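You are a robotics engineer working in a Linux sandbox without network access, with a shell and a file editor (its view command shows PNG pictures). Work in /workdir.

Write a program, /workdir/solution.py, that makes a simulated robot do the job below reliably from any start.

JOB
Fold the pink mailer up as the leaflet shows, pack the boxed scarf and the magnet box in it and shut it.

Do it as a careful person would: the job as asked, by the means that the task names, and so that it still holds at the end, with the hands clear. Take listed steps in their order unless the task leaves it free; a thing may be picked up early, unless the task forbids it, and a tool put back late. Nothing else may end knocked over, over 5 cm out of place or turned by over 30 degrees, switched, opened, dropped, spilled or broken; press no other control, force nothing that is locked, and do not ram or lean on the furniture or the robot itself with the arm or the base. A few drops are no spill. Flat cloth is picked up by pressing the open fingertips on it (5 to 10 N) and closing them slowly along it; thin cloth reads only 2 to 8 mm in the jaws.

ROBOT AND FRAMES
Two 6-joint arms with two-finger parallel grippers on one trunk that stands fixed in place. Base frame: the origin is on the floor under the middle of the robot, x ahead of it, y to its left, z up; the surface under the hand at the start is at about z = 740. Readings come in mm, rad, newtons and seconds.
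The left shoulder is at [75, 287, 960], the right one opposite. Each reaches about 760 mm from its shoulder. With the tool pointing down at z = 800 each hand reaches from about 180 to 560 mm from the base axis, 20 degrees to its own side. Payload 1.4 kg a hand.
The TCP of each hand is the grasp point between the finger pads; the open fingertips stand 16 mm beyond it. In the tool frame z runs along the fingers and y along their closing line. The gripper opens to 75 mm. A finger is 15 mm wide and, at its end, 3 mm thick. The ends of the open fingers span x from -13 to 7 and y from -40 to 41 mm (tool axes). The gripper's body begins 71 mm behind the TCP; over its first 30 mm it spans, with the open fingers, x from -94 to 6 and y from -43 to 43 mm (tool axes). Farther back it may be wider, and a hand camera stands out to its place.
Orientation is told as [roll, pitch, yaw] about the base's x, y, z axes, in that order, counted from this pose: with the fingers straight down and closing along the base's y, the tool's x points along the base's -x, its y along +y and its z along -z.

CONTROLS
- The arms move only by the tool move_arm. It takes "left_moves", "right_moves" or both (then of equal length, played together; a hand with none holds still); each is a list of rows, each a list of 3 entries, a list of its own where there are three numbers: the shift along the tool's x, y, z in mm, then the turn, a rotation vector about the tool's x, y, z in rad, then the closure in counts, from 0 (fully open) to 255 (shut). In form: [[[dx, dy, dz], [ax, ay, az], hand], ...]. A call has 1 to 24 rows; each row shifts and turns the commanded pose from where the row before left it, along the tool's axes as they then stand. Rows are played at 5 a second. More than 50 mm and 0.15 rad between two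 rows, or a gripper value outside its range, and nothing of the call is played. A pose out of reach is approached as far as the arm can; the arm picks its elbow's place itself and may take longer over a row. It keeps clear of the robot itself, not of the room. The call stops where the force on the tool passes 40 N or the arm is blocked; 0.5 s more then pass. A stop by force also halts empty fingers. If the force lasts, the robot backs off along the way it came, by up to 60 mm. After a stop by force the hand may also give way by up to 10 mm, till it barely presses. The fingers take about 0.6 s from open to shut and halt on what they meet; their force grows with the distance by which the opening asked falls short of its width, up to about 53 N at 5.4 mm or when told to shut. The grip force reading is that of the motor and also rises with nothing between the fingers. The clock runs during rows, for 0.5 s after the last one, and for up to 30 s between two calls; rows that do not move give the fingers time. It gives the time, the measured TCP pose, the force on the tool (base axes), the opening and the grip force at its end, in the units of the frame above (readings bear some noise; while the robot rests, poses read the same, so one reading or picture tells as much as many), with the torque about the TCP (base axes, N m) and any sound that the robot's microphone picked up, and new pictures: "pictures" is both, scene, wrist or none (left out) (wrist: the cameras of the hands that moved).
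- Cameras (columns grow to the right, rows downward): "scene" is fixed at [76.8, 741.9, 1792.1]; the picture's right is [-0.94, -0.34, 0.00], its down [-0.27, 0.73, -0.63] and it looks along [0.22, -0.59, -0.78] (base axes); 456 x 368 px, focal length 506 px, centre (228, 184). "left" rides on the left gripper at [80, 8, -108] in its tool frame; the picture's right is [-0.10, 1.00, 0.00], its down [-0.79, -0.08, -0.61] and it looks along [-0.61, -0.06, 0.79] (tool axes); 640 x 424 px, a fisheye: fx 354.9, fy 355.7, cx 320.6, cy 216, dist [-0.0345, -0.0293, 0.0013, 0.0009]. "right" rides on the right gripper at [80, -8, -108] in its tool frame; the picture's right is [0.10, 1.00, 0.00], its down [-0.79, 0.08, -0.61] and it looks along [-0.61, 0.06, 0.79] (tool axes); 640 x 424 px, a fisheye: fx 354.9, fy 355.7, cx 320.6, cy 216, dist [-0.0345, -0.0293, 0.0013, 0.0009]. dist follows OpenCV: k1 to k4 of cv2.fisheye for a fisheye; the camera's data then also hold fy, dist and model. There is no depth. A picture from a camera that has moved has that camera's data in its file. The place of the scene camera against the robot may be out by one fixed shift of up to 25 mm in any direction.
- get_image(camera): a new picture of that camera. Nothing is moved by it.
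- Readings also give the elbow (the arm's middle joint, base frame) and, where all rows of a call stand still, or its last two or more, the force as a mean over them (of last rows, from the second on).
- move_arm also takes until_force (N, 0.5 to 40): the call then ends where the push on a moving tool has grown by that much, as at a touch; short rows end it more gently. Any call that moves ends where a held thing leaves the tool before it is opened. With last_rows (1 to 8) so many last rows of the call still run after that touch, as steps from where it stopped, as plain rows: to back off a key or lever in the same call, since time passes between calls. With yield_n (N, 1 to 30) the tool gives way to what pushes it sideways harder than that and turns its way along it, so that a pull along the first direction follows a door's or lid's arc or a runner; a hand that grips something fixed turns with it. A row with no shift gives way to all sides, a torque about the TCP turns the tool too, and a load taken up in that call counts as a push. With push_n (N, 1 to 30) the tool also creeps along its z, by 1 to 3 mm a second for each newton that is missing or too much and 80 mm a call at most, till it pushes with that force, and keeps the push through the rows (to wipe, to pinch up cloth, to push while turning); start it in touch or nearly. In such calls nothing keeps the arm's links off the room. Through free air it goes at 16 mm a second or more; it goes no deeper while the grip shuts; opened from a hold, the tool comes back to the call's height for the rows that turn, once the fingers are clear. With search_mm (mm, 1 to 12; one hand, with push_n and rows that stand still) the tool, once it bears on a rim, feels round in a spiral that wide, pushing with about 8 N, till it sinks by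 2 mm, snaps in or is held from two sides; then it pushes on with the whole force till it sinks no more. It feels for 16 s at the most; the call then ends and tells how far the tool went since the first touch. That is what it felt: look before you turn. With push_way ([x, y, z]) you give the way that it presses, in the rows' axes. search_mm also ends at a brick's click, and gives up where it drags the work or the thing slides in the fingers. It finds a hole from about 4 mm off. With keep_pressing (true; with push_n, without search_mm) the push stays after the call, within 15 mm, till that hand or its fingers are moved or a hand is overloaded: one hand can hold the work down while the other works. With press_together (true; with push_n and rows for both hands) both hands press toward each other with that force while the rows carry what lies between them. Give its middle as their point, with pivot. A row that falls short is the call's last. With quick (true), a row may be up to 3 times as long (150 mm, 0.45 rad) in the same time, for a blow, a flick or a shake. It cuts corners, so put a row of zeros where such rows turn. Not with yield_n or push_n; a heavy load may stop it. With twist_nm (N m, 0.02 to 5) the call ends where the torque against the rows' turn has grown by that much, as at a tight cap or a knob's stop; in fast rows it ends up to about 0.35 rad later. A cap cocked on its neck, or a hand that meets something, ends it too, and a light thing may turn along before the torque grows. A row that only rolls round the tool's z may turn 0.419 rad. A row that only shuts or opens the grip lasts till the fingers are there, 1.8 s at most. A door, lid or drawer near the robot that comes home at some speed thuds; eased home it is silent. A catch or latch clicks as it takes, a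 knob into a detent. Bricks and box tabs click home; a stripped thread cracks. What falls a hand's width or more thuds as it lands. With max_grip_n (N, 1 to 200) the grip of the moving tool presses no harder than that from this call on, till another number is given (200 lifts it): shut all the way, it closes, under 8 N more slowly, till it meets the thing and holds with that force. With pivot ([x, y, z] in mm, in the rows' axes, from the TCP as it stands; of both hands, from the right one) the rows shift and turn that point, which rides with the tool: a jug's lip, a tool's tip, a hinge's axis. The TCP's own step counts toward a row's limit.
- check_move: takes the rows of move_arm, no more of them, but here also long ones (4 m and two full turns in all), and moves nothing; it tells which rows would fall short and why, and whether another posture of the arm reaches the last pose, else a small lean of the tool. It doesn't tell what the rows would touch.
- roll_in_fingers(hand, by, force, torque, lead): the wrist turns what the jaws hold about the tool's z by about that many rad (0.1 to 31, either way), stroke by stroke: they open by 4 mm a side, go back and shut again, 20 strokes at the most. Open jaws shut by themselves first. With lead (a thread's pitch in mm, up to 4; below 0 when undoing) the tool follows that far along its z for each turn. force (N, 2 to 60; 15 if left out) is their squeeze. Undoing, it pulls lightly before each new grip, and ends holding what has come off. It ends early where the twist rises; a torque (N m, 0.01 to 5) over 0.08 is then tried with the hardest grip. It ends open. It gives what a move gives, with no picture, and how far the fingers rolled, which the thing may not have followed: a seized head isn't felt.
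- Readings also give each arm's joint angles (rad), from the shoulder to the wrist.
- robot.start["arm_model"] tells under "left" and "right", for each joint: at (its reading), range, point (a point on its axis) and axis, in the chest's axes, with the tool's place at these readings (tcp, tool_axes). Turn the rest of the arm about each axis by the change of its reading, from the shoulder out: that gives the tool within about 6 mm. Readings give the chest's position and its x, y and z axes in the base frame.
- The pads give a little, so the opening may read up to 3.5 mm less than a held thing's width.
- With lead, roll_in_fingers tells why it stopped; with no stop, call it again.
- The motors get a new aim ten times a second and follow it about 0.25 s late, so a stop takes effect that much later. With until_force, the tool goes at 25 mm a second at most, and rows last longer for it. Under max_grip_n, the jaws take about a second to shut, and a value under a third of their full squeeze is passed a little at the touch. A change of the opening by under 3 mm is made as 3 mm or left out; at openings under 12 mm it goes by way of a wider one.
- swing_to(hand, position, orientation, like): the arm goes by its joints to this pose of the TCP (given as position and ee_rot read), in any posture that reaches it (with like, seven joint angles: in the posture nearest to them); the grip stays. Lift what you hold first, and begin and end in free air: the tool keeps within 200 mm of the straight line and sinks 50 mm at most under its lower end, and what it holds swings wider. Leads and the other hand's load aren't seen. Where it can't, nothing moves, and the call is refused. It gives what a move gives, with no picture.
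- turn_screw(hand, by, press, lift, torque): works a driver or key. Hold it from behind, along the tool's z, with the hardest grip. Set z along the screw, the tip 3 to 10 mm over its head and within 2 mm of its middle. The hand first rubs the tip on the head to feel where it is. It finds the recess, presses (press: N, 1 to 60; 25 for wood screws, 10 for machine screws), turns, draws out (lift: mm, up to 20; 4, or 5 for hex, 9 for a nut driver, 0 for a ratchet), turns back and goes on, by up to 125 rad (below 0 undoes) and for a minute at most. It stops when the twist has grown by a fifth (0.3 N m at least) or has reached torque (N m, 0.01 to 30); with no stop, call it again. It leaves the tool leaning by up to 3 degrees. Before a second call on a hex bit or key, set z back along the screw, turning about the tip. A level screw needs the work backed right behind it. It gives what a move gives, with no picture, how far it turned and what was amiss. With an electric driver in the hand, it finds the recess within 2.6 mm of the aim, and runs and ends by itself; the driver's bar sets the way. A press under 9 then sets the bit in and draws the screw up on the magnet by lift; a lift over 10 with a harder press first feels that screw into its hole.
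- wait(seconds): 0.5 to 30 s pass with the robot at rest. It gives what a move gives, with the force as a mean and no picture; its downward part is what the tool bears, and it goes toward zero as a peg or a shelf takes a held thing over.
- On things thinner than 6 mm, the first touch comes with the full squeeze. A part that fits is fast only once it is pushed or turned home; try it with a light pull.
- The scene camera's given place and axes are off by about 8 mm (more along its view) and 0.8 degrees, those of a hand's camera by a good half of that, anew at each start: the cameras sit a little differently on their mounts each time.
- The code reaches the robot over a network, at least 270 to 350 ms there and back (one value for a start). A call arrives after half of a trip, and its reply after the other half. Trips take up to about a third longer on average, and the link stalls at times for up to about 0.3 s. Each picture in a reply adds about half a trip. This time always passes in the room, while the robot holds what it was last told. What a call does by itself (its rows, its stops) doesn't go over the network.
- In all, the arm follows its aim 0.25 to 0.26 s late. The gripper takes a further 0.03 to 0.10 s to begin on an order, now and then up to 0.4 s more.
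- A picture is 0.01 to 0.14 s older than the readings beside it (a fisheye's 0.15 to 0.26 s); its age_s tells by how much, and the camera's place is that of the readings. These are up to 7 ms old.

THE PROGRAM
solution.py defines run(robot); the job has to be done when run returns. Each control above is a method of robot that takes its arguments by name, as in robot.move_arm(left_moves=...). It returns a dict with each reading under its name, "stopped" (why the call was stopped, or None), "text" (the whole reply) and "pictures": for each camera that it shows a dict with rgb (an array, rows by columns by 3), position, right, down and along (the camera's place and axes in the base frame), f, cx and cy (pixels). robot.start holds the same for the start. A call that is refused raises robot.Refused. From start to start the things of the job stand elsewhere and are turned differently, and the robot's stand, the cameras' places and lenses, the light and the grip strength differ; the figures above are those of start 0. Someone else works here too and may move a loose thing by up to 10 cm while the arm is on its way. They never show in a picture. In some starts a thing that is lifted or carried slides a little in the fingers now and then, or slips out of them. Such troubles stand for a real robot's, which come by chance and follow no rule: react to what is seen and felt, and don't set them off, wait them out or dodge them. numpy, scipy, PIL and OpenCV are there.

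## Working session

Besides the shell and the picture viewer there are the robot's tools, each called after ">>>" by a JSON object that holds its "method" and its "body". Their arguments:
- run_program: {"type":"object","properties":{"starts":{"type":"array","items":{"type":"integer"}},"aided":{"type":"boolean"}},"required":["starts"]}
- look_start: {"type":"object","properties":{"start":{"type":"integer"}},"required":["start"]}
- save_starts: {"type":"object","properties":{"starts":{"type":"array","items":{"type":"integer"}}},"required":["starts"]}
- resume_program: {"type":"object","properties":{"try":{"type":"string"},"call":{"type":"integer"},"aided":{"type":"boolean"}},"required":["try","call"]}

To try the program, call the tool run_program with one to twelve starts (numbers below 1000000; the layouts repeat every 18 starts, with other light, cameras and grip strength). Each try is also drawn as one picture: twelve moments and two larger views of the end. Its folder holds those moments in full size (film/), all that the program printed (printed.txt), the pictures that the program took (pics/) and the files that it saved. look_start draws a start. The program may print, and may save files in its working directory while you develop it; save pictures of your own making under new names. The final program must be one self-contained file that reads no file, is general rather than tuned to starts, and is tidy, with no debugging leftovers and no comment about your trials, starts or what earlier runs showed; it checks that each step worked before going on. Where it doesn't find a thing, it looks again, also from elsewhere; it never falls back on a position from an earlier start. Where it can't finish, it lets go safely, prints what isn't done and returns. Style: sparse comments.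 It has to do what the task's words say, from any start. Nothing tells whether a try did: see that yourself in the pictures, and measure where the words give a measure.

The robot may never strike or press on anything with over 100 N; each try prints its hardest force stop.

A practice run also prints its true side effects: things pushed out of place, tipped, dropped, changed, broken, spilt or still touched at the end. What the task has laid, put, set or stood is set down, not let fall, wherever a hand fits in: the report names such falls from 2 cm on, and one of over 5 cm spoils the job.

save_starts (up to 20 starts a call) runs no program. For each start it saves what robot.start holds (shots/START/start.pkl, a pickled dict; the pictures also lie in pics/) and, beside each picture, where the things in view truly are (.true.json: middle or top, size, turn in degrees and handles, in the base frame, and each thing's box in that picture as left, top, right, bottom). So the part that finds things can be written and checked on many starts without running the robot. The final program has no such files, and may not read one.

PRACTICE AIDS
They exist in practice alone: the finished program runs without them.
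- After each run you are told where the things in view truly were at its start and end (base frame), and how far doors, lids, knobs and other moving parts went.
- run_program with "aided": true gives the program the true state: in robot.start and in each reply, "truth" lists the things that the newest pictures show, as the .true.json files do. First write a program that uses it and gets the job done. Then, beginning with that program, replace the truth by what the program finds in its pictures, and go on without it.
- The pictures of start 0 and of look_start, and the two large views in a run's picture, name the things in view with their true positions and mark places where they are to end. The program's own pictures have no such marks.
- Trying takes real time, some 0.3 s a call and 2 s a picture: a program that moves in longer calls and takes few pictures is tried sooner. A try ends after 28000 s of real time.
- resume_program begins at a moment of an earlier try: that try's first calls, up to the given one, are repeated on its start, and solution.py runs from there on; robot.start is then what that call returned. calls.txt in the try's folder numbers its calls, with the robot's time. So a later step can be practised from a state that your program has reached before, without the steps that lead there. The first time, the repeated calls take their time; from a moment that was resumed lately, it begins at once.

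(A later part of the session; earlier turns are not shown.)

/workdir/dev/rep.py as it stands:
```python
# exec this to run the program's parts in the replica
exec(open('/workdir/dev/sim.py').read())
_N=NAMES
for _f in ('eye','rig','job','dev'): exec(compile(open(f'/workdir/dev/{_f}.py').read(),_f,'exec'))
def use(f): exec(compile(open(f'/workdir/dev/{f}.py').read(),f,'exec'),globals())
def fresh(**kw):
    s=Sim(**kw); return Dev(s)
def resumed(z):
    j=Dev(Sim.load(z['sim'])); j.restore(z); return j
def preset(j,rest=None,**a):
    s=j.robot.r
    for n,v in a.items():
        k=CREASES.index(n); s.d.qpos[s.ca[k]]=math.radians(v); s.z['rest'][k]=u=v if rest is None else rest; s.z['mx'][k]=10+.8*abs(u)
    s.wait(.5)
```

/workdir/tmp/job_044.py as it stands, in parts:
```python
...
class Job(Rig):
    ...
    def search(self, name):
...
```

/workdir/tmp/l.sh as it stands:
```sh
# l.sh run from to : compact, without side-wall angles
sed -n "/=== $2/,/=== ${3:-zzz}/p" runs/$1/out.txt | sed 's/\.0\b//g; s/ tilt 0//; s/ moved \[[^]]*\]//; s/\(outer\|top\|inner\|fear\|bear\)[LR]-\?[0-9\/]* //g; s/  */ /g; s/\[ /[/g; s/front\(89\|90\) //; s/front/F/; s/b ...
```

```bash
cd /workdir; for d in runs/048_*; do echo $d; sed -n '/=== fold_flaps/,$p' $d/out.txt | grep -E "fork|lowered|home| look" | sed -n '2,12p' | awk '/home/{print; exit} {print}' | sed -E 's/(fear|bear|outer|top|inner)[LR]-?[0-9\/]+ ?//g; s/wing[LR][0-9\/]+ //g; s/front(89|90|91) //; s/ tilt 0//; s/ g [0-9]+ F \[[^]]*\]//; s/\.0\b//g; s/  +/ /g; s/WRONG//; s/ est.*//' | cut -c1-150; done
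```

```text
runs/048_start120
 562 r look 126/166  tip [ 68.9 15.3 216.5] moved [ 1.5 -1.7 -5.8] back91 lid-11 tuck48 M [396, 7] 0
 566 r fork 3 76 off [ 3.5 -2.2 0.4] tip [ 40.8 -34.2 178.2] o 30.2 back91 lid2 tuck78 M [396, 7] 0
 570 r fork 44 90 off [-2.4 -0.3 -1.1] tip [-25.3 -32.3 116.2] o 50.2 back91 lid53 tuck73 M [396, 6] 0
 574 r fork 49 113 off [-2. 0.2 -1.1] tip [-15.3 -31.8 98.6] o 50.4 back90 lid60 tuck104 M [397, 6] 0
 575 l look 162/196  tip [-9. 88.9 64. ] moved [-0.6 -1.9 3.2] back90 lid60 tuck105 M [397, 6] 0
 578 r fork 58 113 off [-0.2 0.3 0.8] tip [-15.1 -31.7 88.6] o 53.8 back90 lid65 tuck106 M [397, 5] 0
 583 r fork 69 106 off [ 2. 0.3 -0.2] tip [-19.7 -31.7 80. ] o 51.2 back90 lid71 tuck102 M [398, 5] 0
 585 r lowered tip [-40.6 -10.5 73.7] o 64.5 back90 lid74 tuck101 M [398, 5] 0
 587 r home tip [-46.3 -4.7 50.4] o 64.2 back90 lid92 tuck88 M [398, 4] 0
runs/048_start127
 567 l look 130/192  tip [ 72.1 14.5 215.9] moved [-1.5 0.8 -4.4] back90 lid-14 tuck52 M [401, 5] 2
 571 l fork 1 76 off [ 5.3 -2.4 2.9] tip [ 47.2 -34.4 182. ] o 30 back90 lid-4 tuck77 M [401, 6] 2
 575 l fork 44 90 off [-2.1 -0.4 -1.1] tip [-24.9 -32.4 116.1] o 48.3 back91 lid50 tuck84 M [401, 6] 2
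 579 l fork 49 113 off [-0.5 -0.1 -2. ] tip [-13.8 -32.1 97.7] o 48.3 back90 lid56 tuck116 M [402, 7] 2
 580 r look 100/122  tip [-5.6 88.8 62.4] moved [5.6 4.9 2.5] back90 lid56 tuck119 M [402, 7] 2
 585 l fork 58 113 off [ 2.1 0. -0.9] tip [-12.8 -32. 86.9] o 51.4 back90 lid59 tuck119 M [402, 7] 2
 590 l fork 69 106 off [ 7.1 -1.5 2.3] tip [-14.6 -33.5 82.5] o 48.7 back90 lid60 tuck124 M [402, 7] 2
 592 l lowered tip [-59. -6.4 66.3] o 64.3 back90 lid82 tuck97 M [402, 8] 2
 594 l home tip [-60.8 -3.3 51.3] o 64 back90 lid92 tuck88 M [402, 8] 2
runs/048_start146
 544 r look 128/147  tip [ 71.9 10.3 210.8] moved [-0.8 -3.7 -4.9] back90 lid-12 tuck49 M [405, -7] -1
 548 r fork 2 76 off [ 5.9 -2. 2.8] tip [ 44.4 -34. 181. ] o 29.9 back90 tuck74 M [405, -7] -1
 552 r fork 44 90 off [-2.1 -1.4 -0.8] tip [-25. -33.4 116.5] o 50.3 back91 lid52 tuck78 M [405, -8] -1
 556 r fork 49 113 off [ 0.1 -0. -0.2] tip [-13.2 -32. 99.5] o 50.7 back90 lid58 tuck112 M [406, -8] -1
 557 l look 150/186  tip [-8.3 87.4 65.4] moved [ 4.9 -2.4 3.7] back90 lid58 tuck112 M [406, -8] -1
 562 r fork 58 113 off [ 2.8 0.4 -0.4] tip [-12.1 -31.6 87.4] o 53.7 back90 lid63 tuck116 M [407, -9] -1
 567 r fork 69 106 off [ 7.1 -1.5 2.6] tip [-14.6 -33.5 82.8] o 48.6 back90 lid62 tuck122 M [408, -9] -1
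 569 r lowered tip [-56.8 -6. 65.9] o 64.3 back90 lid83 tuck96 M [408, -9] -1
 571 r home tip [-59.6 -3.1 51.2] o 64.3 back90 lid92 tuck88 M [408, -10] -1
runs/048_start201
 541 l look 150/168  tip [ 64.5 16.7 216.3] moved [-2.1 1.1 2.2] back91 lid-10 tuck49 M [408, 15] 3
 545 l fork 4 76 off [ 3.1 -2.1 2.3] tip [ 39.3 -34.1 179.8] o 30 back91 tuck76 M [408, 16] 3
 549 l fork 44 90 off [-2.9 0.1 -1.2] tip [-25.8 -31.9 116.1] o 50.4 back91 lid52 tuck79 M [408, 16] 3
 553 l fork 49 113 off [-0.8 0.9 -0.6] tip [-14.1 -31.1 99.1] o 50.4 back89 lid59 tuck113 M [409, 17] 3
 554 r look 84/112  tip [-6.5 88.3 65.6] moved [4.8 1.5 4.2] back89 lid59 tuck113 M [409, 17] 3
 559 l fork 58 113 off [ 1.8 0.9 -1.6] tip [-13.2 -31.1 86.2] o 53.8 back89 lid66 tuck118 M [410, 17] 3
 564 l fork 69 106 off [ 7.1 -1.8 2.7] tip [-14.6 -33.8 82.9] o 49.8 back90 lid62 tuck122 M [410, 18] 3
 566 l lowered tip [-53.4 -6.7 66.9] o 64.3 back90 lid82 tuck97 M [410, 18] 3
 568 l home tip [-56.1 -3.2 51.8] o 64 back90 lid92 tuck88 M [410, 18] 3
runs/048_start205
 536 r look 109/124  tip [ 68.3 13.7 213. ] moved [ 0.1 -3.8 -6.8] back91 lid-11 tuck48 M [395, -2] 0
 540 r fork 4 76 off [ 3.2 -2.2 1.1] tip [ 38.3 -34.2 178.2] o 29.9 back91 lid8 tuck64 M [395, -2] 0
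 544 r fork 44 90 off [-2.4 -0.3 -1.3] tip [-25.3 -32.3 116. ] o 50.2 back91 lid56 tuck64 M [396, -3] 0
 548 r fork 49 113 off [-2.5 4.8 -2.4] tip [-15.8 -27.2 97.3] o 50.5 back90 lid65 tuck84 M [405, -6] 3
 549 l look 126/172  tip [-6.7 88. 63.4] moved [-0.5 1.6 3.3] back90 lid65 tuck84 M [405, -6] 3
 553 r fork 49 113 off [-2.5 4.7 -2. ] tip [-11.6 -27.3 97.7] o 50.5 back89 lid66 tuck91 M [405, -7] 3
 554 l look 122/170  tip [-7. 88.4 63.9] moved [-0.9 3.7 0.7] back89 lid66 tuck91 M [405, -7] 3
 558 r fork 49 113 off [-3.1 4.8 -2.1] tip [-10. -27.2 97.6] o 50.5 back88 lid66 tuck93 M [406, -7] 3
 559 l look 131/176  tip [-6.7 87.9 63.3] moved [-0.5 3.9 -0.9] back88 lid66 tuck93 M [406, -7] 3
 564 r fork 58 113 off [-4.8 3.5 -2.8] tip [-13.3 -28.5 85. ] o 53.9 back88 lid73 tuck86 M [406, -7] 3
 569 r fork 69 106 off [-2. 2.3 -1.2] tip [-17.2 -29.7 79.1] o 51 back88 lid77 tuck80 M [408, -8] 4
runs/048_start211
 597 l look 153/181  tip [ 89.8 30.1 237.3] moved [11.2 9.9 18.1] back90 lid-14 tuck51 M [421, 22] 3
 601 l fork 1 76 off [ 4.7 -1.3 3.7] tip [ 45.7 -33.3 182.5] o 30 back90 tuck73 M [421, 22] 3
 605 l fork 44 90 off [-4.2 0.7 -1.6] tip [-27.1 -31.3 115.7] o 49.6 back90 lid56 tuck80 M [421, 23] 3
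 609 l fork 49 113 off [-5.7 5.8 -3.5] tip [-19. -26.2 96.2] o 50 back89 lid66 tuck93 M [430, 26] 0
 610 r look 91/136  tip [-9.3 88.2 65.5] moved [-18.8 8.2 3.4] back89 lid66 tuck93 M [430, 26] 0
 615 l fork 58 113 off [-6.4 6.7 -4.1] tip [-21.3 -25.3 83.7] o 53.3 back89 lid74 tuck86 M [431, 26] 0
 620 l fork 69 106 off [-2.5 6.3 -3.3] tip [-24.1 -25.7 77. ] o 50.7 back89 lid80 tuck78 M [434, 27] -1
 622 l lowered tip [-46.5 -10.4 71.5] o 63.6 back89 lid82 tuck52 M [434, 27] -1
 624 l home tip [-46.2 -8.8 62. ] o 63.6 back89 lid87 tuck38 M [434, 27] -1
runs/048_start214
runs/048_start32
 577 r look 139/156  tip [ 80.3 12.4 215.5] moved [ 4.1 -1.4 -1. ] back91 lid-13 tuck52 M [395, -3] -1
 581 r fork 0 76 off [ 5.8 -2.8 1.7] tip [ 48.7 -34.8 181. ] o 30 back91 lid-2 tuck77 M [396, -4] -1
 585 r fork 44 90 off [-1. -0.8 -0.9] tip [-23.9 -32.8 116.4] o 50.3 back91 lid52 tuck79 M [396, -4] -1
 589 r fork 49 113 off [-2.6 -0.2 -0.9] tip [-15.9 -32.2 98.8] o 50.3 back90 lid58 tuck103 M [396, -5] -1
 590 l look 169/218  tip [-7.9 87.4 64.8] moved [-4.2 -2.2 3.3] back90 lid58 tuck103 M [396, -5] -1
 593 r fork 58 113 off [-0. -0.2 0.4] tip [-15. -32.2 88.2] o 53.8 back90 lid64 tuck107 M [397, -5] -1
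 598 r fork 69 106 off [ 3.3 0.6 -0.2] tip [-18.3 -31.4 80. ] o 51.1 back90 lid69 tuck104 M [398, -6] 0
 600 r lowered tip [-46.7 -7.8 69.9] o 64.4 back90 lid78 tuck99 M [398, -6] 0
 602 r home tip [-50.6 -4.4 49.3] o 64 back90 lid92 tuck88 M [398, -6] 0
runs/048_start36
 563 r look 132/152  tip [ 74.1 13.7 219.8] moved [ 2.4 -1.5 -1. ] back91 lid-12 tuck49 M [396, -4] 0
 567 r fork 2 76 off [ 7.5 -3.2 1.8] tip [ 47.4 -35.2 180.4] o 29.9 back91 lid-2 tuck75 M [396, -4] 0
 571 r fork 44 90 off [-1.7 -1. -1.7] tip [-24.6 -33. 115.5] o 50.4 back91 lid53 tuck76 M [397, -5] 0
 575 r fork 49 113 off [-2.1 2.4 -1.5] tip [-15.4 -29.6 98.2] o 50.6 back90 lid60 tuck98 M [402, -7] 1
 576 l look 138/186  tip [-6.9 88. 63.1] moved [-3.4 0.3 3.3] back90 lid60 tuck98 M [402, -7] 1
 580 r fork 49 113 off [ 0. 2.3 -1. ] tip [-11.9 -29.7 98.7] o 50.6 back89 lid60 tuck103 M [403, -7] 2
 581 l look 162/208  tip [-6.9 88. 63. ] moved [-4.4 1.6 -0.1] back89 lid60 tuck103 M [403, -7] 2
 586 r fork 58 113 off [ 0.6 2.1 -1.1] tip [-13. -29.9 86.7] o 53.9 back89 lid67 tuck105 M [403, -7] 2
 591 r fork 69 106 off [ 3.3 -0.9 0.2] tip [-17.1 -32.9 80.4] o 51 back89 lid70 tuck102 M [403, -8] 2
 593 r lowered tip [-43.1 -14.6 74.9] o 64.2 back89 lid74 tuck101 M [403, -8] 2
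 595 r home tip [-49.5 -8. 50. ] o 63.8 back89 lid92 tuck88 M [403, -8] 2
runs/048_start39
 569 l look 121/150  tip [ 73.6 17.1 223.3] moved [-1. 1.8 5.1] back91 lid-12 tuck50 M [409, 12] 2
 573 l fork 3 76 off [ 3.3 -2.9 4.1] tip [ 41.6 -34.9 182.2] o 30 back91 tuck75 M [409, 13] 3
 577 l fork 44 90 off [-3.2 -1.4 -1.5] tip [-26.1 -33.4 115.8] o 50.4 back91 lid52 tuck80 M [409, 13] 3
 581 l fork 49 113 off [ 0.5 -0.3 0.1] tip [-12.8 -32.3 99.7] o 50.4 back90 lid57 tuck116 M [410, 14] 2
 582 r look 104/139  tip [-6.2 88.6 64.1] moved [4. 3.1 3.5] back90 lid57 tuck116 M [410, 14] 2
 587 l fork 58 113 off [ 2.9 0. -0. ] tip [-12. -32. 87.8] o 53.5 back90 lid62 tuck119 M [411, 14] 2
 592 l fork 69 106 off [ 6.2 -0.2 2.4] tip [-15.4 -32.2 82.6] o 49.4 back90 lid64 tuck121 M [411, 15] 2
 594 l lowered tip [-55.1 -5.7 66.6] o 63.8 back90 lid83 tuck96 M [411, 15] 2
 596 l home tip [-57.7 -2.2 53. ] o 63.6 back90 lid92 tuck88 M [411, 15] 2
runs/048_start41
 600 r look 154/166  tip [ 74.2 16. 213.9] moved [ 2.8 0.1 -2.4] back90 lid-13 tuck54 M [398, 5] 0
 604 r fork 1 76 off [ 4.9 -2.2 2.5] tip [ 45.5 -34.2 181.3] o 30 back90 tuck77 M [398, 4] 0
 606 r fork 44 90 off [-0.2 -1.3 1.5] tip [-23.1 -33.3 118.7] o 49.6 back91 lid48 tuck82 M [398, 4] 0
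 610 r fork 49 113 off [-2.7 -0.1 -1. ] tip [-16. -32.1 98.7] o 49.6 back91 lid56 tuck104 M [399, 4] 0
 611 l look 146/190  tip [-6.6 87.7 65.3] moved [-2.6 0. 3.2] back91 lid56 tuck104 M [399, 4] 0
 614 r fork 58 113 off [-0.4 0. -0.3] tip [-15.3 -32. 87.5] o 52.8 back91 lid61 tuck107 M [399, 3] 0
 619 r fork 69 106 off [ 8.7 -2.4 2.3] tip [-13. -34.4 82.6] o 49.6 back91 lid62 tuck120 M [399, 3] 0
 621 r lowered tip [-59. -4.3 64.9] o 64.4 back91 lid84 tuck95 M [399, 3] 0
 623 r home tip [-60.2 -2.6 51.7] o 64.4 back91 lid92 tuck88 M [399, 3] 0
runs/048_start46
 559 r look 113/127  tip [ 68.7 9.9 209.4] moved [ 2.5 -2.5 -6.9] back91 lid-11 tuck48 M [392, 0] -2
 563 r fork 4 76 off [ 3. -0.9 -0.1] tip [ 39.4 -32.9 177.5] o 30.1 back91 lid7 tuck70 M [392, -1] -2
 565 r fork 44 90 off [-1.5 -0.3 -0.7] tip [-24.4 -32.3 116.6] o 50.4 back91 lid56 tuck67 M [392, -1] -2
 569 r fork 49 113 off [-3.9 3. -3.3] tip [-17.2 -29. 96.4] o 48.1 back89 lid67 tuck83 M [399, -3] 0
 570 l look 100/138  tip [-7.3 88.4 63.3] moved [-2.8 -0.5 3.3] back89 lid67 tuck83 M [399, -3] 0
 574 r fork 49 113 off [-3.3 3.3 -0.7] tip [-13.1 -28.7 99. ] o 48.1 back88 lid66 tuck89 M [400, -3] 0
 575 l look 123/172  tip [-7.5 88.4 63.4] moved [-3.3 1.9 0.2] back88 lid66 tuck89 M [400, -3] 0
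 579 r fork 49 113 off [-3.7 3.9 -1.8] tip [-11.3 -28.1 97.9] o 48.1 back88 lid66 tuck92 M [401, -4] 0
 580 l look 132/183  tip [-7.3 88. 63. ] moved [-3.7 2. -0.8] back88 lid66 tuck92 M [401, -4] 0
 585 r fork 58 113 off [-4.3 3.7 -3.2] tip [-13.5 -28.3 84.6] o 52.7 back88 lid75 tuck84 M [401, -4] 1
 590 r fork 69 106 off [-0.9 4.5 -2.9] tip [-16.9 -27.5 77.3] o 49.9 back88 lid79 tuck78 M [404, -5] 1
```

```bash
cd /workdir; sed -n '/def tuck_in/,/def press_lid/p' tmp/job_044.py; ls runs | sed 's/_start.*//' | uniq -c | tail -9; for d in runs/04[2-7]_*; do echo -n "$(basename $d): "; sed -n '/=== fold_flaps/,$p' $d/out.txt | grep -E "fork|home" | awk '/home/{print; exit} {print}' | sed -E 's/.*(fork [0-9-]+|home).* (lid-?[0-9]+)? ?.*(tuck-?[0-9]+).*/\1 &/' | python -c "
import sys,re
for l in sys.stdin:
    k=re.search(r'fork (-?\d+)|home',l); L=re.search(r'lid(-?\d+)',l); T=re.search(r'tuck(-?\d+)',l)
    print((k[1] or 'H')+':'+(L[1] if L else '0')+'/'+(T[1] if T else '0'),end=' ')
print()"; done
```

```text
    def tuck_in(self, arm):
        """The near finger pushes the tuck flap in while the far one brings the lid down."""
        def fork(lid, tuck, off=(0, 0, 0)):
            """The pose and the opening that put one fingertip on the flap and the other on the lid."""
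            P = apply(flap('tuck', 89, lid, tuck), (np.interp(lid, (56, 69), (40, 27)), -32, -1.5))
            L = flap('lid', 89, 0, lid)
            opening = np.clip((apply(inv(L), P)[2] + 1.5) / -(L[:3, 2] @ forked(P, 0)[:3, 1]), 30, 72)
            return forked(P + off, -opening / 2), opening

        def bring(A, B, off):
            poses, openings = zip(*[fork(*k, off) for k in np.linspace(A, B, 6)])
            arm.go(*poses, opening=openings, step=6)
            if B[0] > 30:
                arm.settle(poses[-1], 2, near=2)
            self.note(arm, f'fork {B[0]:.0f} {B[1]:.0f} off {arm.tip() - apply(poses[-1], TIP)}', B[0] > 50)
        T, opening = fork(self.angles['lid'], self.angles['tuck'], (0, 0, 25))
        arm.go(shifted(T, (0, 130, 25)), shifted(T, (0, 50, 0)), opening=opening, still=2)
        self.look(arm)
        lid, first, off = self.angles['lid'], self.angles['tuck'], np.zeros(3)
        arm.go(T)
        arm.settle(fork(lid, first, (0, 0, 7))[0], 1)
        path = [(lid, first), (lid + 8, 82), (44, 90)] if lid < 30 else [(lid, first), (44, 90)]
        for A, B in zip(path, path[1:]):
            bring(A, B, off)
        bring(path[-1], POISED, off)
        for again in range(3):
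            arm.expect(lid=(POISED[0] + 2, 6), tuck=(POISED[1] - 5, 10))
            self.drift, before = 8, self.mailer @ arm.own(fork(*POISED)[0])
            self.look(arm.other)
            short = sum(POISED) - self.angles['lid'] - self.angles['tuck']
            if short < 3 and (again or np.linalg.norm((self.mailer @ arm.own(fork(*POISED)[0]) - before)[:3, 3]) < 3):
                break
            off[0] = min(off[0] + max(short, 0) / 4, 6)
            bring(POISED, POISED, off)
        for A, B in zip(TUCKING, TUCKING[1:]):
            bring(A, B, off)

    def press_lid(self, arm, force):
      6 037
      6 038
     10 039
      1 040
      1 041
      1 042
     12 043
     12 044
     12 048
042_start1: 
043_start20: -2:3/75 44:52/75 49:59/106 49:58/106 58:60/104 69:66/114 H:92/88 
043_start22: -1:4/73 44:53/75 49:59/107 58:66/111 69:70/107 H:92/88 
043_start23: -4:-6/83 44:45/88 49:52/112 58:58/113 69:62/119 H:92/88 
043_start24: 
043_start25: 1:6/70 44:53/73 49:59/102 49:59/108 58:65/112 69:67/112 H:92/88 
043_start26: -4:-2/75 44:51/80 49:56/112 49:54/110 58:59/109 69:66/110 H:92/88 
043_start29: -3:-2/80 44:53/78 49:60/104 49:60/116 49:59/116 49:59/116 58:65/116 69:69/116 H:92/88 
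043_start30: -3:-2/75 44:49/81 49:53/107 49:54/114 58:55/120 69:58/124 H:92/88 
043_start32: 
043_start33: -5:-5/82 44:48/86 49:55/113 58:58/119 69:62/122 H:92/88 
043_start34: -3:0/72 44:52/76 49:61/96 49:58/118 58:52/124 69:55/129 H:92/88 
043_start35: -4:0/69 44:52/81 49:59/112 49:56/111 58:59/114 69:68/110 H:92/88 
044_start24: -4:-5/76 44:48/88 49:54/115 58:51/125 69:55/129 H:92/88 
044_start32: 
044_start36: 
044_start37: -6:-5/73 44:48/86 49:50/116 49:45/114 58:58/108 69:67/104 H:92/88 
044_start39: 
044_start41: 
044_start45: -3:-5/79 44:47/88 49:54/118 49:45/119 58:51/122 69:63/123 H:92/88 
044_start46: -2:-12/94 44:-5/73 49:-6/69 49:-6/66 49:-6/65 49:-7/64 58:-6/64 69:-5/64 H:-5/64 
044_start47: -3:-6/81 44:45/90 49:51/114 49:44/127 58:43/131 69:47/135 H:91/88 
044_start48: -3:0/81 44:50/80 49:56/110 49:54/122 58:52/125 69:52/131 H:92/88 
044_start49: -3:-4/82 44:45/95 49:46/122 49:42/127 58:43/131 69:48/136 H:92/88 
044_start52: -4:-4/78 44:46/84 49:53/110 49:53/111 58:60/112 69:64/113 H:92/88 
```

```bash
cd /workdir; cat dev/model.py; cat tmp/fk.py; cat dev/var.py
```

```text
# The mailer's die line in its own frame: origin under the middle of the floor panel, x toward the lid.
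CARD = 2.7
TABLE = 740.0
WALL_X, WALL_Y, WALL_H, TOP_W, INNER_H = 54.0, 88.0, 61.3, 7.0, 58.4
EAR_Y, WING_Y, LID_L, TUCK_L = 85.3, 77.5, 104.4, 54.3


def die_line():
    """name: (parent, point on the crease, crease axis, outline); a third number 1 starts a cut edge."""
    notch = [(-114.3 + 10.5 * math.sin(a), -10.5 * math.cos(a), 1) for a in np.linspace(0, math.pi, 7)]
    corner = [(259, 71.6, 1), (266.5, 67.3, 1), (272, 61, 1), (274, 55, 1)]
    panels = {
        'floor': (None, (0, 0), (1, 0), [(-54, -88, 0), (54, -88, 0), (54, 88, 0), (-54, 88, 0)]),
        'front': ('floor', (-54, 0), (0, 1),
                  [(-54, -85.3, 0), (-54, 85.3, 0), (-114.3, 85.3, 1)] + notch[::-1] + [(-114.3, -85.3, 0)]),
        'back': ('floor', (54, 0), (0, -1), [(54, -85.3, 0), (115.3, -85.3, 0), (115.3, 85.3, 0), (54, 85.3, 0)]),
        'lid': ('back', (115.3, 0), (0, -1), [(115.3, -77.5, 0), (219.7, -77.5, 0), (219.7, 77.5, 0), (115.3, 77.5, 0)]),
        'tuck': ('lid', (219.7, 0), (0, -1),
                 [(219.7, -72.3, 1)] + [(x, -y, c) for x, y, c in corner] + corner[::-1] + [(219.7, 72.3, 0)])}
    half = {
        'fear': ('front', 85.3, [(-57, 85.3, 1), (-57, 130.5, 1), (-61, 134.5, 1), (-96.5, 134.5, 1), (-110.8, 110, 1),
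                                 (-112.5, 85.3, 0)]),
        'bear': ('back', 85.3, [(57, 85.3, 1), (57, 130.5, 1), (61, 134.5, 1), (97.2, 134.5, 1), (111.3, 110, 1),
                                (112.8, 85.3, 0)]),
        'outer': ('floor', 88, [(-55.3, 88, 1), (-55.3, 149.3, 0), (55.3, 149.3, 1), (55.3, 88, 0)]),
        'top': ('outer', 149.3, [(-51.4, 149.3, 1), (-51.1, 156.3, 0), (51.1, 156.3, 1), (51.4, 149.3, 0)]),
        'inner': ('top', 156.3, [(-51.1, 156.3, 1), (-48.3, 214.7, 1), (-39, 214.7, 0), (-17, 214.7, 1), (17, 214.7, 0),
                                 (39, 214.7, 1), (48.3, 214.7, 1), (51.1, 156.3, 0)]),
        'wing': ('lid', 77.5, [(117.3, 77.5, 0), (119.7, 88.3, 1), (125.2, 98.6, 1), (136, 110.5, 1), (149.4, 121, 1),
                               (161.8, 128.7, 1), (194.5, 128.7, 1), (212.6, 77.5, 0)])}
    for s in (1, -1):
        for name, (parent, y, outline) in half.items():
            panels[part(name, s)] = (part(parent, s) if parent in half else parent, (0, s * y), (s, 0),
                                     [(a, s * b, c) for a, b, c in outline])
    return panels


def part(name, s):
    return name + ('L' if s > 0 else 'R')


PANELS = die_line()
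CREASES = [n for n in PANELS if n != 'floor']


def fold(angles):
    """Each panel's move from the flat blank to these crease angles (degrees)."""
    out = {'floor': np.eye(4)}
    for name in CREASES:
        parent, at, axis, _ = PANELS[name]
        R, p = rm(vec(*axis, 0) * math.radians(angles.get(name, 0))), vec(*at, CARD / 2)
        out[name] = out[parent] @ frame(R, p - R @ p)
    return out
import sys,io,contextlib,os,re
os.environ['OMP_NUM_THREADS']=os.environ['OPENBLAS_NUM_THREADS']='1'
exec(open('/workdir/dev/rep.py').read()); use('x9')
j=resumed(pickle.load(open(f'/workdir/tmp/st_{sys.argv[1]}_fold_flaps.pkl','rb')))
with contextlib.redirect_stdout(io.StringIO()): j.hold_ridge(j.lead.other)
print(brief(j.robot.truth))
def trial(t):
    (dx,dz),name=t; arm=j.lead; self=j; near,mk=VAR[name]; log=[]
    def fork(lid, tuck, off=(0, 0, 0)):
        P = apply(flap('tuck', 89, lid, tuck), (np.interp(lid, *near), -32, -1.5))
        L = flap('lid', 89, 0, lid)
        opening = np.clip((apply(inv(L), P)[2] + 1.5) / -(L[:3, 2] @ forked(P, 0)[:3, 1]), 30, 72)
        return forked(P + off+vec(dx,0,dz), -opening / 2), opening
    def bring(A, B):
        poses, openings = zip(*[fork(*k) for k in np.linspace(A, B, 6)])
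        arm.go(*poses, opening=openings, step=6)
        if B[0] > 30: arm.settle(poses[-1], 2, near=2)
        log.append(f"{j.robot.truth['lid']:.0f}/{j.robot.truth['tuck']:.0f}")
    with contextlib.redirect_stdout(io.StringIO()):
        T, opening = fork(self.angles['lid'], self.angles['tuck'], (0, 0, 25))
        arm.go(shifted(T, (0, 130, 25)), shifted(T, (0, 50, 0)), opening=opening, still=2)
        self.look(arm)
        lid, first = self.angles['lid'], self.angles['tuck']
        arm.go(T); arm.settle(fork(lid, first, (0, 0, 7))[0], 1)
        path=mk(lid,first)
        for A, B in zip(path, path[1:]): bring(A, B)
    return f'{name} {dx},{dz}: '+' '.join(log)
VAR=dict(old=(((56,69),(40,27)),lambda l,f:[(l,f),(l+8,82),(44,90)]),
 n28=(((15,44,56,69),(28,40,40,27)),lambda l,f:[(l,f),(l+8,82),(44,90)]),
 n28b=(((15,44,56,69),(28,40,40,27)),lambda l,f:[(l,f),(l+18,72),(44,90)]),
 n20=(((15,44,56,69),(20,40,40,27)),lambda l,f:[(l,f),(l+18,72),(44,90)]))
exec(os.environ.get('X',''))
import multiprocessing as mp
jobs=[(b,n) for n in sys.argv[2].split(',') for b in eval(sys.argv[3])]
with mp.get_context('fork').Pool(2,maxtasksperchild=1) as P:
    for r in P.imap(trial,jobs,1): print(r,flush=True)
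# python dev/var.py script from until tags [override ...]: replica runs, two at a time; the last override's states are kept with SAVE=1
import sys,io,contextlib,os,re
os.environ['OMP_NUM_THREADS']=os.environ['OPENBLAS_NUM_THREADS']='1'
exec(open('/workdir/dev/rep.py').read()); use(sys.argv[1])
CASES=dict(a=dict(at=(381,-130),mu=(.8,.45),mp=1.3,seed=0),b=dict(at=(481,20),mu=(.8,.45),mp=1.3,seed=1),c=dict(at=(331,-80),mu=(1.1,.45),mp=1.0,seed=2),d=dict(at=(381,70),mu=(.9,.35),mp=1.15,seed=3),
  e=dict(at=(431,-30),mu=(1.,.55),mp=1.4,seed=4),f=dict(at=(431,20),mu=(.8,.4),mp=1.1,seed=5),g=dict(at=(481,-80),mu=(1.,.45),mp=1.2,seed=6),h=dict(at=(431,-130),mu=(.9,.5),mp=1.2,seed=7))
frm,until,tags=sys.argv[2:5]; overs=sys.argv[5:] or ['']
def one(t):
    tag,over=t; buf=io.StringIO()
    with contextlib.redirect_stdout(buf):
        exec(over,globals()); np.set_printoptions(precision=1, suppress=True, linewidth=170)
        j=fresh(**CASES[tag]) if frm=='-' else resumed(pickle.load(open(f'/workdir/tmp/st_{tag}_{frm}.pkl','rb')))
        if 'PRE' in globals(): PRE(j)
        try: body(j,until)
        except Trouble as e: print('=== TROUBLE',e,[f.name for f in traceback.extract_tb(e.__traceback__)][3:],brief(j.robot.truth)); print('   hits',' '.join(f'{k}={v[0]:.0f}@{v[1]}' for k, v in j.robot.r.hits.items()))
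        except Exception: print('=== '+traceback.format_exc(limit=-3))
    if over==overs[-1]:
        if os.environ.get('SAVE','1')=='1':
            for z in j.states: pickle.dump(z,open(f'/workdir/tmp/st_{tag}_{z["done"]}.pkl','wb'))
        pickle.dump((j.robot.r.dump(),j.robot.r.film),open(f'/workdir/tmp/film_{tag}.pkl','wb'))
    open(f'/workdir/tmp/{tag}.txt','w').write(buf.getvalue())
    keep=os.environ.get('SHOW','===|hits|!')
    return '\n'.join(tag+' '+l[:int(os.environ.get('W',230))] for l in buf.getvalue().split('\n') if re.search(keep,l) and l.strip()!='hits')
import multiprocessing as mp
with mp.get_context('fork').Pool(2,maxtasksperchild=1) as P:
    jobs=[(t,o) for o in overs for t in tags]
    for (t,o),r in zip(jobs,P.imap(one,jobs,1)):
        if t==tags[0] and o: print('##',o[:150])
        print(r,flush=True)
```

```bash
cd /workdir; for r in 044_start46 048_start211; do W=190 sh tmp/l.sh $r fold_flaps | head -8; done; cat dev/rep.py; sed -n 1,60p dev/sim.py | cut -c1-220
```

```text
=== fold_flaps call 589 t 1125 B90 wR94 wL96 lid-10 t51
 592 l look 272/310 WRONG tip [-16.4 86.5 84.2] B90 wR94 wL96 lid-10 t51 M [392,3] -1 e[401. 3.] -1
 600 l ridge tip [-10.2 87.9 61.2] o 5 g 0 F [-1.8,4.9,21.5] B90 wR94 wL96 lid-10 t51 M [392,3] -1
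 602 r look 117/130 WRONG tip [61. 13.4 222.4] B90 wR94 wL96 lid-10 t51 M [392,3] -1 e[403. -1.] -0
 606 r fork -2 82 off [2.6 -2.5 0.4] tip [43.9 -34.5 180.5] o 42.1 g 0 F [7.7,3.9,4.3] B90 wR94 wL96 lid-12 t94 M [392,2] -1
 609 r fork 44 90 off [-0.1 0.2 -1.2] tip [-22.8 -31.8 116.6] o 48.6 g 0 F [-4.8,-4,-0.3] B90 wR94 wL96 lid-5 t73 M [393,2] -1
 613 r fork 49 113 off [0.6 -1. -1.2] tip [-12.9 -33. 98.9] o 48.6 g 0 F [2.6,4.6,0.1] B90 wR94 wL96 lid-6 t69 M [393,2] -1
 614 l look 120/202 WRONG lid43/-6 t108/69 tip [-8.6 88. 62.8] B90 wR94 wL96 lid-6 t69 M [393,2] -1 e[402. 0.] -1
=== fold_flaps call 584 t 1104 B90 wL91 wR94 lid-13 t51
 587 r look 246/288 WRONG tip [-33.1 88.5 84. ] B90 wL91 wR94 lid-13 t51 M [421,21] 3 e[423. 12.] 2
 595 r ridge tip [-11.5 87.5 62.5] o 4.8 g 0 F [-0.8,-7,23.6] B90 wL91 wR94 lid-14 t51 M [421,22] 3
 597 l look 153/181 WRONG tip [89.8 30.1 237.3] B90 wL91 wR94 lid-14 t51 M [421,22] 3 e[407. 8.] 2
 601 l fork 1 76 off [4.7 -1.3 3.7] tip [45.7 -33.3 182.5] o 30 g 0 F [6.1,-2.6,4.5] B90 wL91 wR94 t73 M [421,22] 3
 605 l fork 44 90 off [-4.2 0.7 -1.6] tip [-27.1 -31.3 115.7] o 49.6 g 1 F [-8,4.5,2.1] B90 wL91 wR94 lid56 t80 M [421,23] 3
 609 l fork 49 113 off [-5.7 5.8 -3.5] tip [-19. -26.2 96.2] o 50 g 2 F [-10,5.7,2.2] B89 wL91 wR94 lid66 t93 M [430,26] 0
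 610 r look 91/136 WRONG tip [-9.3 88.2 65.5] B89 wL91 wR94 lid66 t93 M [430,26] 0 e[426. 18.] -1
# exec this to run the program's parts in the replica
exec(open('/workdir/dev/sim.py').read())
_N=NAMES
for _f in ('eye','rig','job','dev'): exec(compile(open(f'/workdir/dev/{_f}.py').read(),_f,'exec'))
def use(f): exec(compile(open(f'/workdir/dev/{f}.py').read(),f,'exec'),globals())
def fresh(**kw):
    s=Sim(**kw); return Dev(s)
def resumed(z):
    j=Dev(Sim.load(z['sim'])); j.restore(z); return j
def preset(j,rest=None,**a):
    s=j.robot.r
    for n,v in a.items():
        k=CREASES.index(n); s.d.qpos[s.ca[k]]=math.radians(v); s.z['rest'][k]=u=v if rest is None else rest; s.z['mx'][k]=10+.8*abs(u)
    s.wait(.5)
# my own rough replica of the cell, for designing motions
import mujoco, copy, pickle
from scipy.spatial import ConvexHull
exec(''.join(open('/workdir/dev/'+f+'.py').read() for f in ('kin','cam','model')))
KP=vec(300,300,300,28,18,12); DEAD=np.radians([.08,.25,.2,.55,.55,.5])
NAMES={'front':'front wall','back':'back wall','lid':'lid','tuck':'tuck flap'}
for a,b in (('left','L'),('right','R')): NAMES.update({v+b:a+' '+k for k,v in (('front ear','fear'),('back ear','bear'),('outer wall','outer'),('wall top','top'),('inner wall','inner'),('lid wing','wing'))})
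LEN={'front':170,'back':170,'lid':155,'tuck':144,'fear':55,'bear':55,'outer':110,'top':103,'inner':102,'wing':95}
def S(v,k=1e-3): return ' '.join('%.6g'%(x*k) for x in np.ravel(v))
def finger_hulls(s):
    sec=[(14.5,-3,7.5,1.6),(12.5,-6,9,2.4),(-15,-36,9,6),(-36,-60,9,13),(-50,-96,9,21),(-57,-96,9,22)]
    out=[]
    for grp in (sec[:3],sec[2:4],sec[3:]):
        out.append([(x,s*y,z) for z,a,b,t in grp for x in (a,b) for y in (0,t)])
    return out
def build(M,items,mu):
    asset='';n=[0]
    def mesh(P,**kw):
        nonlocal asset; n[0]+=1; asset+=f'<mesh name="m{n[0]}" vertex="{S(P)}"/>'
        return f'<geom type="mesh" mesh="m{n[0]}" '+' '.join(f'{k}="{v}"' for k,v in kw.items())+'/>'
    def panel(name):
        par,at,axis,ol=PANELS[name]; ol=np.array(ol,float)[:,:2]
        heavy=2 if name in('floor','lid','back') else 20 if 'ear' in name else 8
        x=f'<body name="{name}" gravcomp="{1-1/heavy}"'+(f' pos="{S(M[:3,3])}" euler="0 0 {math.atan2(M[1,0],M[0,0])}"><freejoint/>' if par is None else '>')
        if par: x+=f'<joint name="{name}" pos="{S([*at,CARD/2])}" axis="{axis[0]} {axis[1]} 0" armature="1e-4" damping="8e-3" range="-2 3.08" frictionloss=".01" solimpfriction="0.999 0.9999 0.001" solreffriction="0.003 1
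        x+=mesh([(*p,z) for p in ol for z in (0,CARD)],name=name,density=190*heavy,contype=1,conaffinity=15,rgba='1 .6 .7 1')
        return x+''.join(panel(k) for k in CREASES if PANELS[k][0]==name)+'</body>'
    def arm(h):
        s=SIDE[h]; ct=2 if s>0 else 4; ca=15-ct
        J=lambda i,ax:f'<joint name="{h}{i}" axis="{ax}" frictionloss="{KP[i]*DEAD[i]}" damping="{KP[i]*.06}" armature="{.05 if i<3 else .01}" solimpfriction="0.99 0.999 0.001" solreffriction="0.004 1"/>'
        G=lambda t,nm:f'<geom name="{h}_{nm}" {t} contype="{ct}" conaffinity="{ca}" density="400" rgba=".3 .3 .3 1"/>'
        cap=lambda a,b,r,nm:G(f'type="capsule" fromto="{S([*a,*b])}" size="{r/1e3}"',nm)
        box=lambda a,b,nm:G(f'type="box" pos="{S((vec(*a)+b)/2)}" size="{S((vec(*b)-a)/2)}"',nm)
        B=lambda p,e='':f'<body pos="{S(p)}" gravcomp="1" {e}>'
        x=B([60,300*s,960])+J(0,'0 0 1')+'<inertial pos="0 0 0" mass=".5" diaginertia=".001 .001 .001"/>'
        x+=B([20,0,0])+J(1,'0 1 0')+cap([0,0,30],[0,0,264],32,'upper')
        x+=B([0,0,264])+J(2,'0 1 0')+cap([0,0,0],[245,0,60],30,'fore')
        x+=B([245,0,60])+J(3,'0 1 0')+cap([0,0,0],[0,0,35],30,'w1')+G(f'type="cylinder" fromto="{S([74,0,33,74,0,89])}" size=".035"','w2')+box([0,-30,25],[74,30,45],'w3')
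        x+=B([74,0,0])+J(4,'0 0 1')+J(5,'1 0 0')+'<inertial pos="0 0 0" mass=".2" diaginertia=".0002 .0002 .0002"/>'
        x+=B(ry(90)@[44,0,166.3],f'euler="0 {math.pi/2} 0" name="{h}"')
        x+=G(f'type="cylinder" fromto="{S([-44,0,-87,-44,0,-198])}" size=".029"','motor')+box([-93,-45,-94],[6,45,-69],'rail')
        x+=cap([-20,0,-120],[70,8*s,-120],4,'stalk')+box([63,8*s-18,-132],[96,8*s+18,-102],'cam')
        for k in (1,-1):
            x+=f'<body gravcomp="1"><joint name="{h}f{k}" type="slide" axis="0 {k} 0" range="0 .0375" damping="60" armature=".5"/>'
            for i,H in enumerate(finger_hulls(k)): x+=mesh(H,name=f'{h}_fing{k}_{i}',contype=ct,conaffinity=ca,friction=f'{mu[0]} .003 .0001',condim=4,density=500,rgba='.2 .2 .2 1')
            for i,(a,b) in enumerate([(-2,13),(6.5,13),(-9,5),(7.5,5),(-18,-5),(7.5,-5),(-30,-20),(7.5,-20),(-1,-5)]): x+=f'<geom name="{h}_fing{k}_0p{i}" type="sphere" size=".001" pos="{S([a,k*.8,b])}" contype="{ct}" co
            x+='</body>'
        return x+'</body>'*6
    w=f'<geom name="table" type="box" pos="{S([M[0,3]-140+400,0,720])}" size=".4 .8 .02" contype="8" conaffinity="7" rgba=".6 .75 .6 1"/>'
    w+='<geom name="slab" type="box" pos=".0575 0 .8625" size=".1175 .43 .0275" contype="8" conaffinity="7" rgba=".2 .2 .2 1"/>'
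    w+=f'<geom name="leaflet" type="box" pos="{S([M[0,3]+310+80,M[1,3],740+120])}" euler="0 .55 0" size=".003 .21 .135" contype="8" conaffinity="7" rgba=".9 .9 .8 1"/>'
    w+=panel('floor')+arm('left')+arm('right')
    for nm,(p,yaw,size,col) in items.items():
        w+=f'<body name="{nm}" pos="{S([*p,740+size[2]/2])}" euler="0 0 {math.radians(yaw)}"><freejoint/><geom name="{nm}" type="box" size="{S(size,5e-4)}" mass=".04" contype="1" conaffinity="15" rgba="{col} 1"/></body>'
    act=''.join(f'<position joint="{h}{i}" kp="{KP[i]}"/>' for h in SIDE for i in range(6))+''.join(f'<position joint="{h}f1" kp="40000" forcerange="-106 106"/>' for h in SIDE)
    eq=''.join(f'<joint joint1="{h}f1" joint2="{h}f-1" solref=".003 1"/>' for h in SIDE)
    eq+=''.join(f'<joint name="k{n}" joint1="{n}" polycoef="{math.pi/2} 0 0 0 0" active="false" solref=".01 1"/>' for n in CREASES if n[:-1] in('outer','top','inner'))
    eq+=''.join(f'<joint name="k{n}" joint1="{n}" polycoef="{math.radians(89.5)} 0 0 0 0" active="false" solref=".02 1"/>' for n in ('front','back'))
    ex=''.join(f'<exclude body1="outer{k}" body2="inner{k}"/>' for k in 'LR')
    return mujoco.MjModel.from_xml_string(f'<mujoco><compiler angle="radian"/><option timestep=".001" integrator="implicitfast" cone="elliptic" impratio="10"><flag multiccd="enable"/></option><default><geom friction="{mu
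```

```bash
cd /workdir; W=200 sh tmp/v.sh 048_start214 front_wall | head -70; cat tmp/v.sh
```

```text
=== F_wall call 160 t 302 fR-24 front90 fL-7 bR-12 B74 bL-9 wingL-17
 162 r look 134/154 tip [-8.3 71.5 22.2] fR-24 F90 fL-7 bR-12 B74 bL-9 M [388,-73] 4
 168 l look 276/301 tip [3.9 201.4 118.9] fR-24 F90 fL-7 bR-12 B74 bL-9 M [389,-73] 4
 170 l look 126/137 tip [-85.5 157.3 26.3] fR-24 F90 fL-7 bR-12 B74 bL-9 M [389,-73] 4
 174 l look 105/146 WRONG fL60/36 F82/94 tip [-45. 104.6 22.1] fR-24 front94 fL36 bR-12 B74 bL-9 M [396,-74] 0
 180 l swept tip [-48.7 55.6 24.5] o 0 g 41 F [-7.3,7.9,6] fR-24 F97 fL20 bR-12 B75 bL-9 M [412,-80] -9
 184 l look 313/341 tip [-31.7 182.1 112.6] fR-24 F90 fL13 bR-12 B75 bL-9 M [413,-79] -9
 186 l look 154/156 tip [-68.4 155.3 39.3] fR-24 F90 fL13 bR-12 B75 bL-9 M [413,-79] -9
 190 l look 116/152 WRONG fL65/49 F87/93 tip [-37.4 104.4 21.1] fR-24 front93 fL49 bR-12 B75 bL-9 M [415,-80] -10
 195 l swept tip [-42.4 57.2 24.9] o 0 g 41 F [-4.5,1.6,-0.4] fR-24 F79 fL171 bR-12 B75 bL-9 M [416,-80] -11
 199 l look 350/380 tip [-5.8 184.3 118.3] fR-24 F75 fL101 bR-12 B75 bL-9 M [416,-79] -11
 201 l nudged tip [55.2 109.3 123.2] o 0 g 41 F [-1.2,1.4,-3.3] fR-24 F75 fL101 bR-12 B94 bL-9 wingL8 M [416,-79] -11
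 204 l look 338/374 WRONG wingL-8/-0 tip [-5.4 182.7 118.8] fR-24 F75 fL101 bR-12 B87 bL-9 M [416,-79] -11
 206 l look 104/118 tip [78.3 143.6 38.2] fR-24 F75 fL101 bR-12 B87 bL-9 M [416,-79] -11
 210 l look 98/106 WRONG bL70/19 tip [22.9 107.4 19.9] fR-24 F75 fL101 bR-12 B87 bL19 M [416,-79] -11
 215 l swept tip [43.5 56.5 27.3] o 0 g 41 F [-5.4,3.1,3.2] fR-24 F75 fL101 bR-12 B73 bL12 M [417,-79] -11
 219 l look 321/338 tip [1.4 186.8 116.7] fR-24 F75 fL101 bR-12 B73 bL14 M [417,-79] -11
 221 l look 92/106 tip [81.4 152.6 32. ] fR-24 F75 fL101 bR-12 B73 bL14 M [417,-78] -11
 224 l look 96/104 WRONG bL70/16 tip [30. 104. 22.7] fR-24 F75 fL101 bR-12 B77 bL16 M [417,-78] -11
 228 l swept tip [46.8 56.5 29.8] o 0 g 41 F [-3.5,3.4,4.7] fR-24 F75 fL101 bR-12 B72 bL13 M [417,-78] -11
 232 l look 344/364 tip [3.5 185.7 117.2] fR-24 F75 fL101 bR-12 B71 bL14 M [417,-78] -11
 234 l nudged tip [48.4 113.7 115.5] o 0 g 41 F [4.8,-0.2,-1.4] fR-24 F75 fL101 bR-12 B94 bL14 wingL12 M [417,-78] -10
 237 l look 354/381 tip [3.1 183.8 115.9] fR-24 F75 fL101 bR-12 B87 bL14 wingL2 M [417,-78] -10
 239 l look 96/107 tip [76. 158.2 38.7] fR-24 F75 fL101 bR-12 B87 bL14 wingL2 M [417,-78] -10
 242 l look 98/104 WRONG bL70/18 tip [26.4 105.8 22.8] fR-24 F75 fL101 bR-12 B83 bL18 wingL2 M [417,-78] -10
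 246 l swept tip [44.9 56.5 32. ] o 0 g 41 F [0.7,1,2.4] fR-24 F75 fL101 bR-12 B74 bL14 wingL2 M [417,-77] -10
 250 l look 334/350 tip [3.9 185.6 117.1] fR-24 F75 fL101 bR-12 B74 bL15 wingL2 M [418,-77] -10
 252 l look 98/110 tip [81.4 153.2 37. ] fR-24 F75 fL101 bR-12 B74 bL15 wingL2 M [418,-77] -10
 256 l look 104/114 WRONG bL70/20 tip [26.3 106.2 25.4] fR-24 F75 fL101 bR-12 B78 bL20 wingL2 M [418,-77] -10
 262 l swept tip [51.2 55.8 36. ] o 0 g 41 F [-2.3,1.1,2.6] fR-24 F75 fL101 bR-12 B73 bL13 wingL2 M [418,-77] -10
 266 l look 345/360 tip [1.7 190.1 117.2] fR-24 F75 fL101 bR-12 B72 bL15 wingL2 M [418,-77] -10
 268 l look 95/108 tip [78.5 156.1 34.3] fR-24 F75 fL101 bR-12 B72 bL15 wingL2 M [418,-77] -10
 271 l look 106/118 WRONG bL70/17 tip [29.8 107.5 25.3] fR-24 F75 fL101 bR-12 B79 bL17 wingL2 M [418,-77] -10
 275 l swept tip [48.5 58.5 32.6] o 0 g 41 F [-0.2,1.1,2.5] fR-24 F75 fL101 bR-12 B72 bL13 wingL2 M [418,-76] -10
 279 l look 356/374 tip [1.7 189.8 115.8] fR-24 F75 fL101 bR-12 B71 bL15 wingL2 M [418,-76] -10
 281 l look 98/110 tip [80. 154.1 35.2] fR-24 F75 fL101 bR-12 B71 bL15 wingL2 M [418,-76] -10
 284 l look 107/117 WRONG bL70/19 tip [29.9 107.7 24. ] fR-24 F75 fL101 bR-12 B76 bL19 wingL2 M [418,-76] -10
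 289 l swept tip [50.3 56. 33. ] o 0 g 41 F [2.4,-0.3,1.3] fR-24 F75 fL101 bR-12 B70 bL14 wingL2 M [419,-76] -10
 293 l look 357/380 tip [5.5 186.2 118. ] fR-24 F75 fL101 bR-12 B70 bL15 wingL2 M [419,-76] -10
 295 l nudged tip [48.7 114.8 117.4] o 0 g 41 F [11.4,-3.1,0] fR-24 F75 fL101 bR-12 B94 bL15 wingL10 M [419,-76] -10
 298 l look 344/370 tip [6.2 186.6 114.5] fR-24 F75 fL101 bR-12 B87 bL15 wingL2 M [419,-76] -10
 300 l look 94/106 tip [76.8 155.9 36.1] fR-24 F75 fL101 bR-12 B87 bL15 wingL2 M [419,-76] -10
 303 l look 104/116 WRONG bL70/17 tip [27.6 106.5 24. ] fR-24 F75 fL101 bR-12 B82 bL17 wingL2 M [419,-75] -10
 308 l swept tip [48.8 56.3 33.7] o 0 g 41 F [-4.5,2.4,0.7] fR-24 F75 fL101 bR-12 B73 bL13 wingL2 M [419,-75] -10
 312 l look 341/368 tip [3.1 186.9 117.3] fR-24 F75 fL101 bR-12 B73 bL15 wingL2 M [419,-75] -10
 314 l look 99/108 tip [83.5 156. 37. ] fR-24 F75 fL101 bR-12 B73 bL15 wingL2 M [419,-75] -10
 318 l look 108/118 WRONG bL70/20 tip [27.6 107.4 26.2] fR-24 F75 fL101 bR-12 B80 bL20 wingL2 M [419,-75] -10
 323 l swept tip [48.6 56.2 33.9] o 0 g 40 F [-5.6,2.9,2.9] fR-24 F75 fL101 bR-11 B73 bL13 wingL2 M [419,-75] -10
 327 l look 300/316 tip [3. 186.6 117.9] fR-24 F75 fL101 bR-11 B73 bL15 wingL2 M [420,-75] -10
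 329 l look 96/108 tip [84.9 154.9 37.1] fR-24 F75 fL101 bR-11 B73 bL15 wingL2 M [420,-75] -10
 333 l look 110/122 WRONG bL70/20 tip [24.2 107.6 30.7] fR-24 F75 fL101 bR-11 B82 bL20 wingL2 M [420,-74] -10
 338 l swept tip [45.9 55.9 34.1] o 0 g 41 F [-4.4,2.3,1.8] fR-24 F75 fL101 bR-11 B74 bL15 wingL2 M [420,-74] -10
 342 l look 322/340 tip [2.9 184.9 116.1] fR-24 F75 fL101 bR-11 B74 bL15 wingL2 M [420,-74] -10
 344 l look 98/108 tip [82.6 151.6 34.6] fR-24 F75 fL101 bR-11 B74 bL15 wingL2 M [420,-74] -10
 348 l look 96/109 WRONG bL70/20 tip [25.3 108.2 25.6] fR-24 F75 fL101 bR-11 B79 bL20 wingL2 M [420,-74] -10
 353 l swept tip [48.7 57.3 33.9] o 0 g 41 F [0.8,-0.4,2.8] fR-24 F75 fL101 bR-11 B73 bL14 wingL2 M [420,-74] -10
 357 l look 347/372 tip [2.5 186.1 116.1] fR-24 F75 fL101 bR-11 B73 bL15 wingL2 M [420,-74] -10
 359 l look 98/108 tip [80.3 155.9 35.5] fR-24 F75 fL101 bR-11 B73 bL15 wingL2 M [420,-74] -10
 362 l look 107/117 WRONG bL70/18 tip [30.5 107.8 26.4] fR-24 F75 fL101 bR-11 B77 bL18 wingL2 M [420,-74] -10
 367 l swept tip [49.9 55.8 33. ] o 0 g 41 F [2.3,-0.3,-0.1] fR-24 F75 fL101 bR-11 B71 bL14 wingL2 M [420,-73] -10
=== RAISED Trouble('the ears would not stay folded in') ['first_ears','fold_ears']
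Trying to fold the ears in: the ears would not stay folded in
=== WITHDRAW 369 fR-24 F75 fL101 bR-11 B71 bL15 wingL2 M [421,-73] -10
 379 l look 331/360 tip [10.8 188.1 120.4] fR-24 F75 fL101 bR-11 B71 bL15 wingL2 M [414,-74] -10
 382 r look 315/328 tip [1.9 194.9 119.2] fR-24 F75 fL101 bR-11 B71 bL15 wingL2 M [414,-74] -10
 385 r look 145/160 tip [-2.6 68.4 26. ] fR-24 F75 fL101 bR-11 B71 bL15 wingL2 M [414,-74] -10
 391 l look 325/358 tip [-1.5 197.2 120. ] fR-24 F75 fL101 bR-11 B71 bL15 wingL2 M [414,-74] -10
 393 l nudged tip [48. 114.3 118. ] o 0 g 40 F [12.3,-3.6,-0.3] fR-24 F75 fL101 bR-11 B93 bL15 wingL14 M [415,-74] -10
 396 l look 353/390 tip [3.3 187.6 116.6] fR-24 F75 fL101 bR-11 B87 bL15 wingL2 M [415,-74] -10
 398 l look 91/104 tip [76.5 157.3 30.9] fR-24 F75 fL101 bR-11 B87 bL15 wingL2 M [415,-74] -10
# v.sh run from to
sed -n "/=== $2/,/=== ${3:-zzz}/p" runs/$1/out.txt | sed 's/\.0\b//g; s/ tilt 0//; s/ moved \[[^]]*\]//; s/ est .*//; s/wing[LR]-[0-9]* //; s/  */ /g; s/\[ /[/g; s/fear/f/g; s/bear/b/g; s/outer/o/g; s/inner/i/g; s/top/t/g; s/front/F/; s/back/B/; s/, /,/g' | cut -c1-${W:-190}
```

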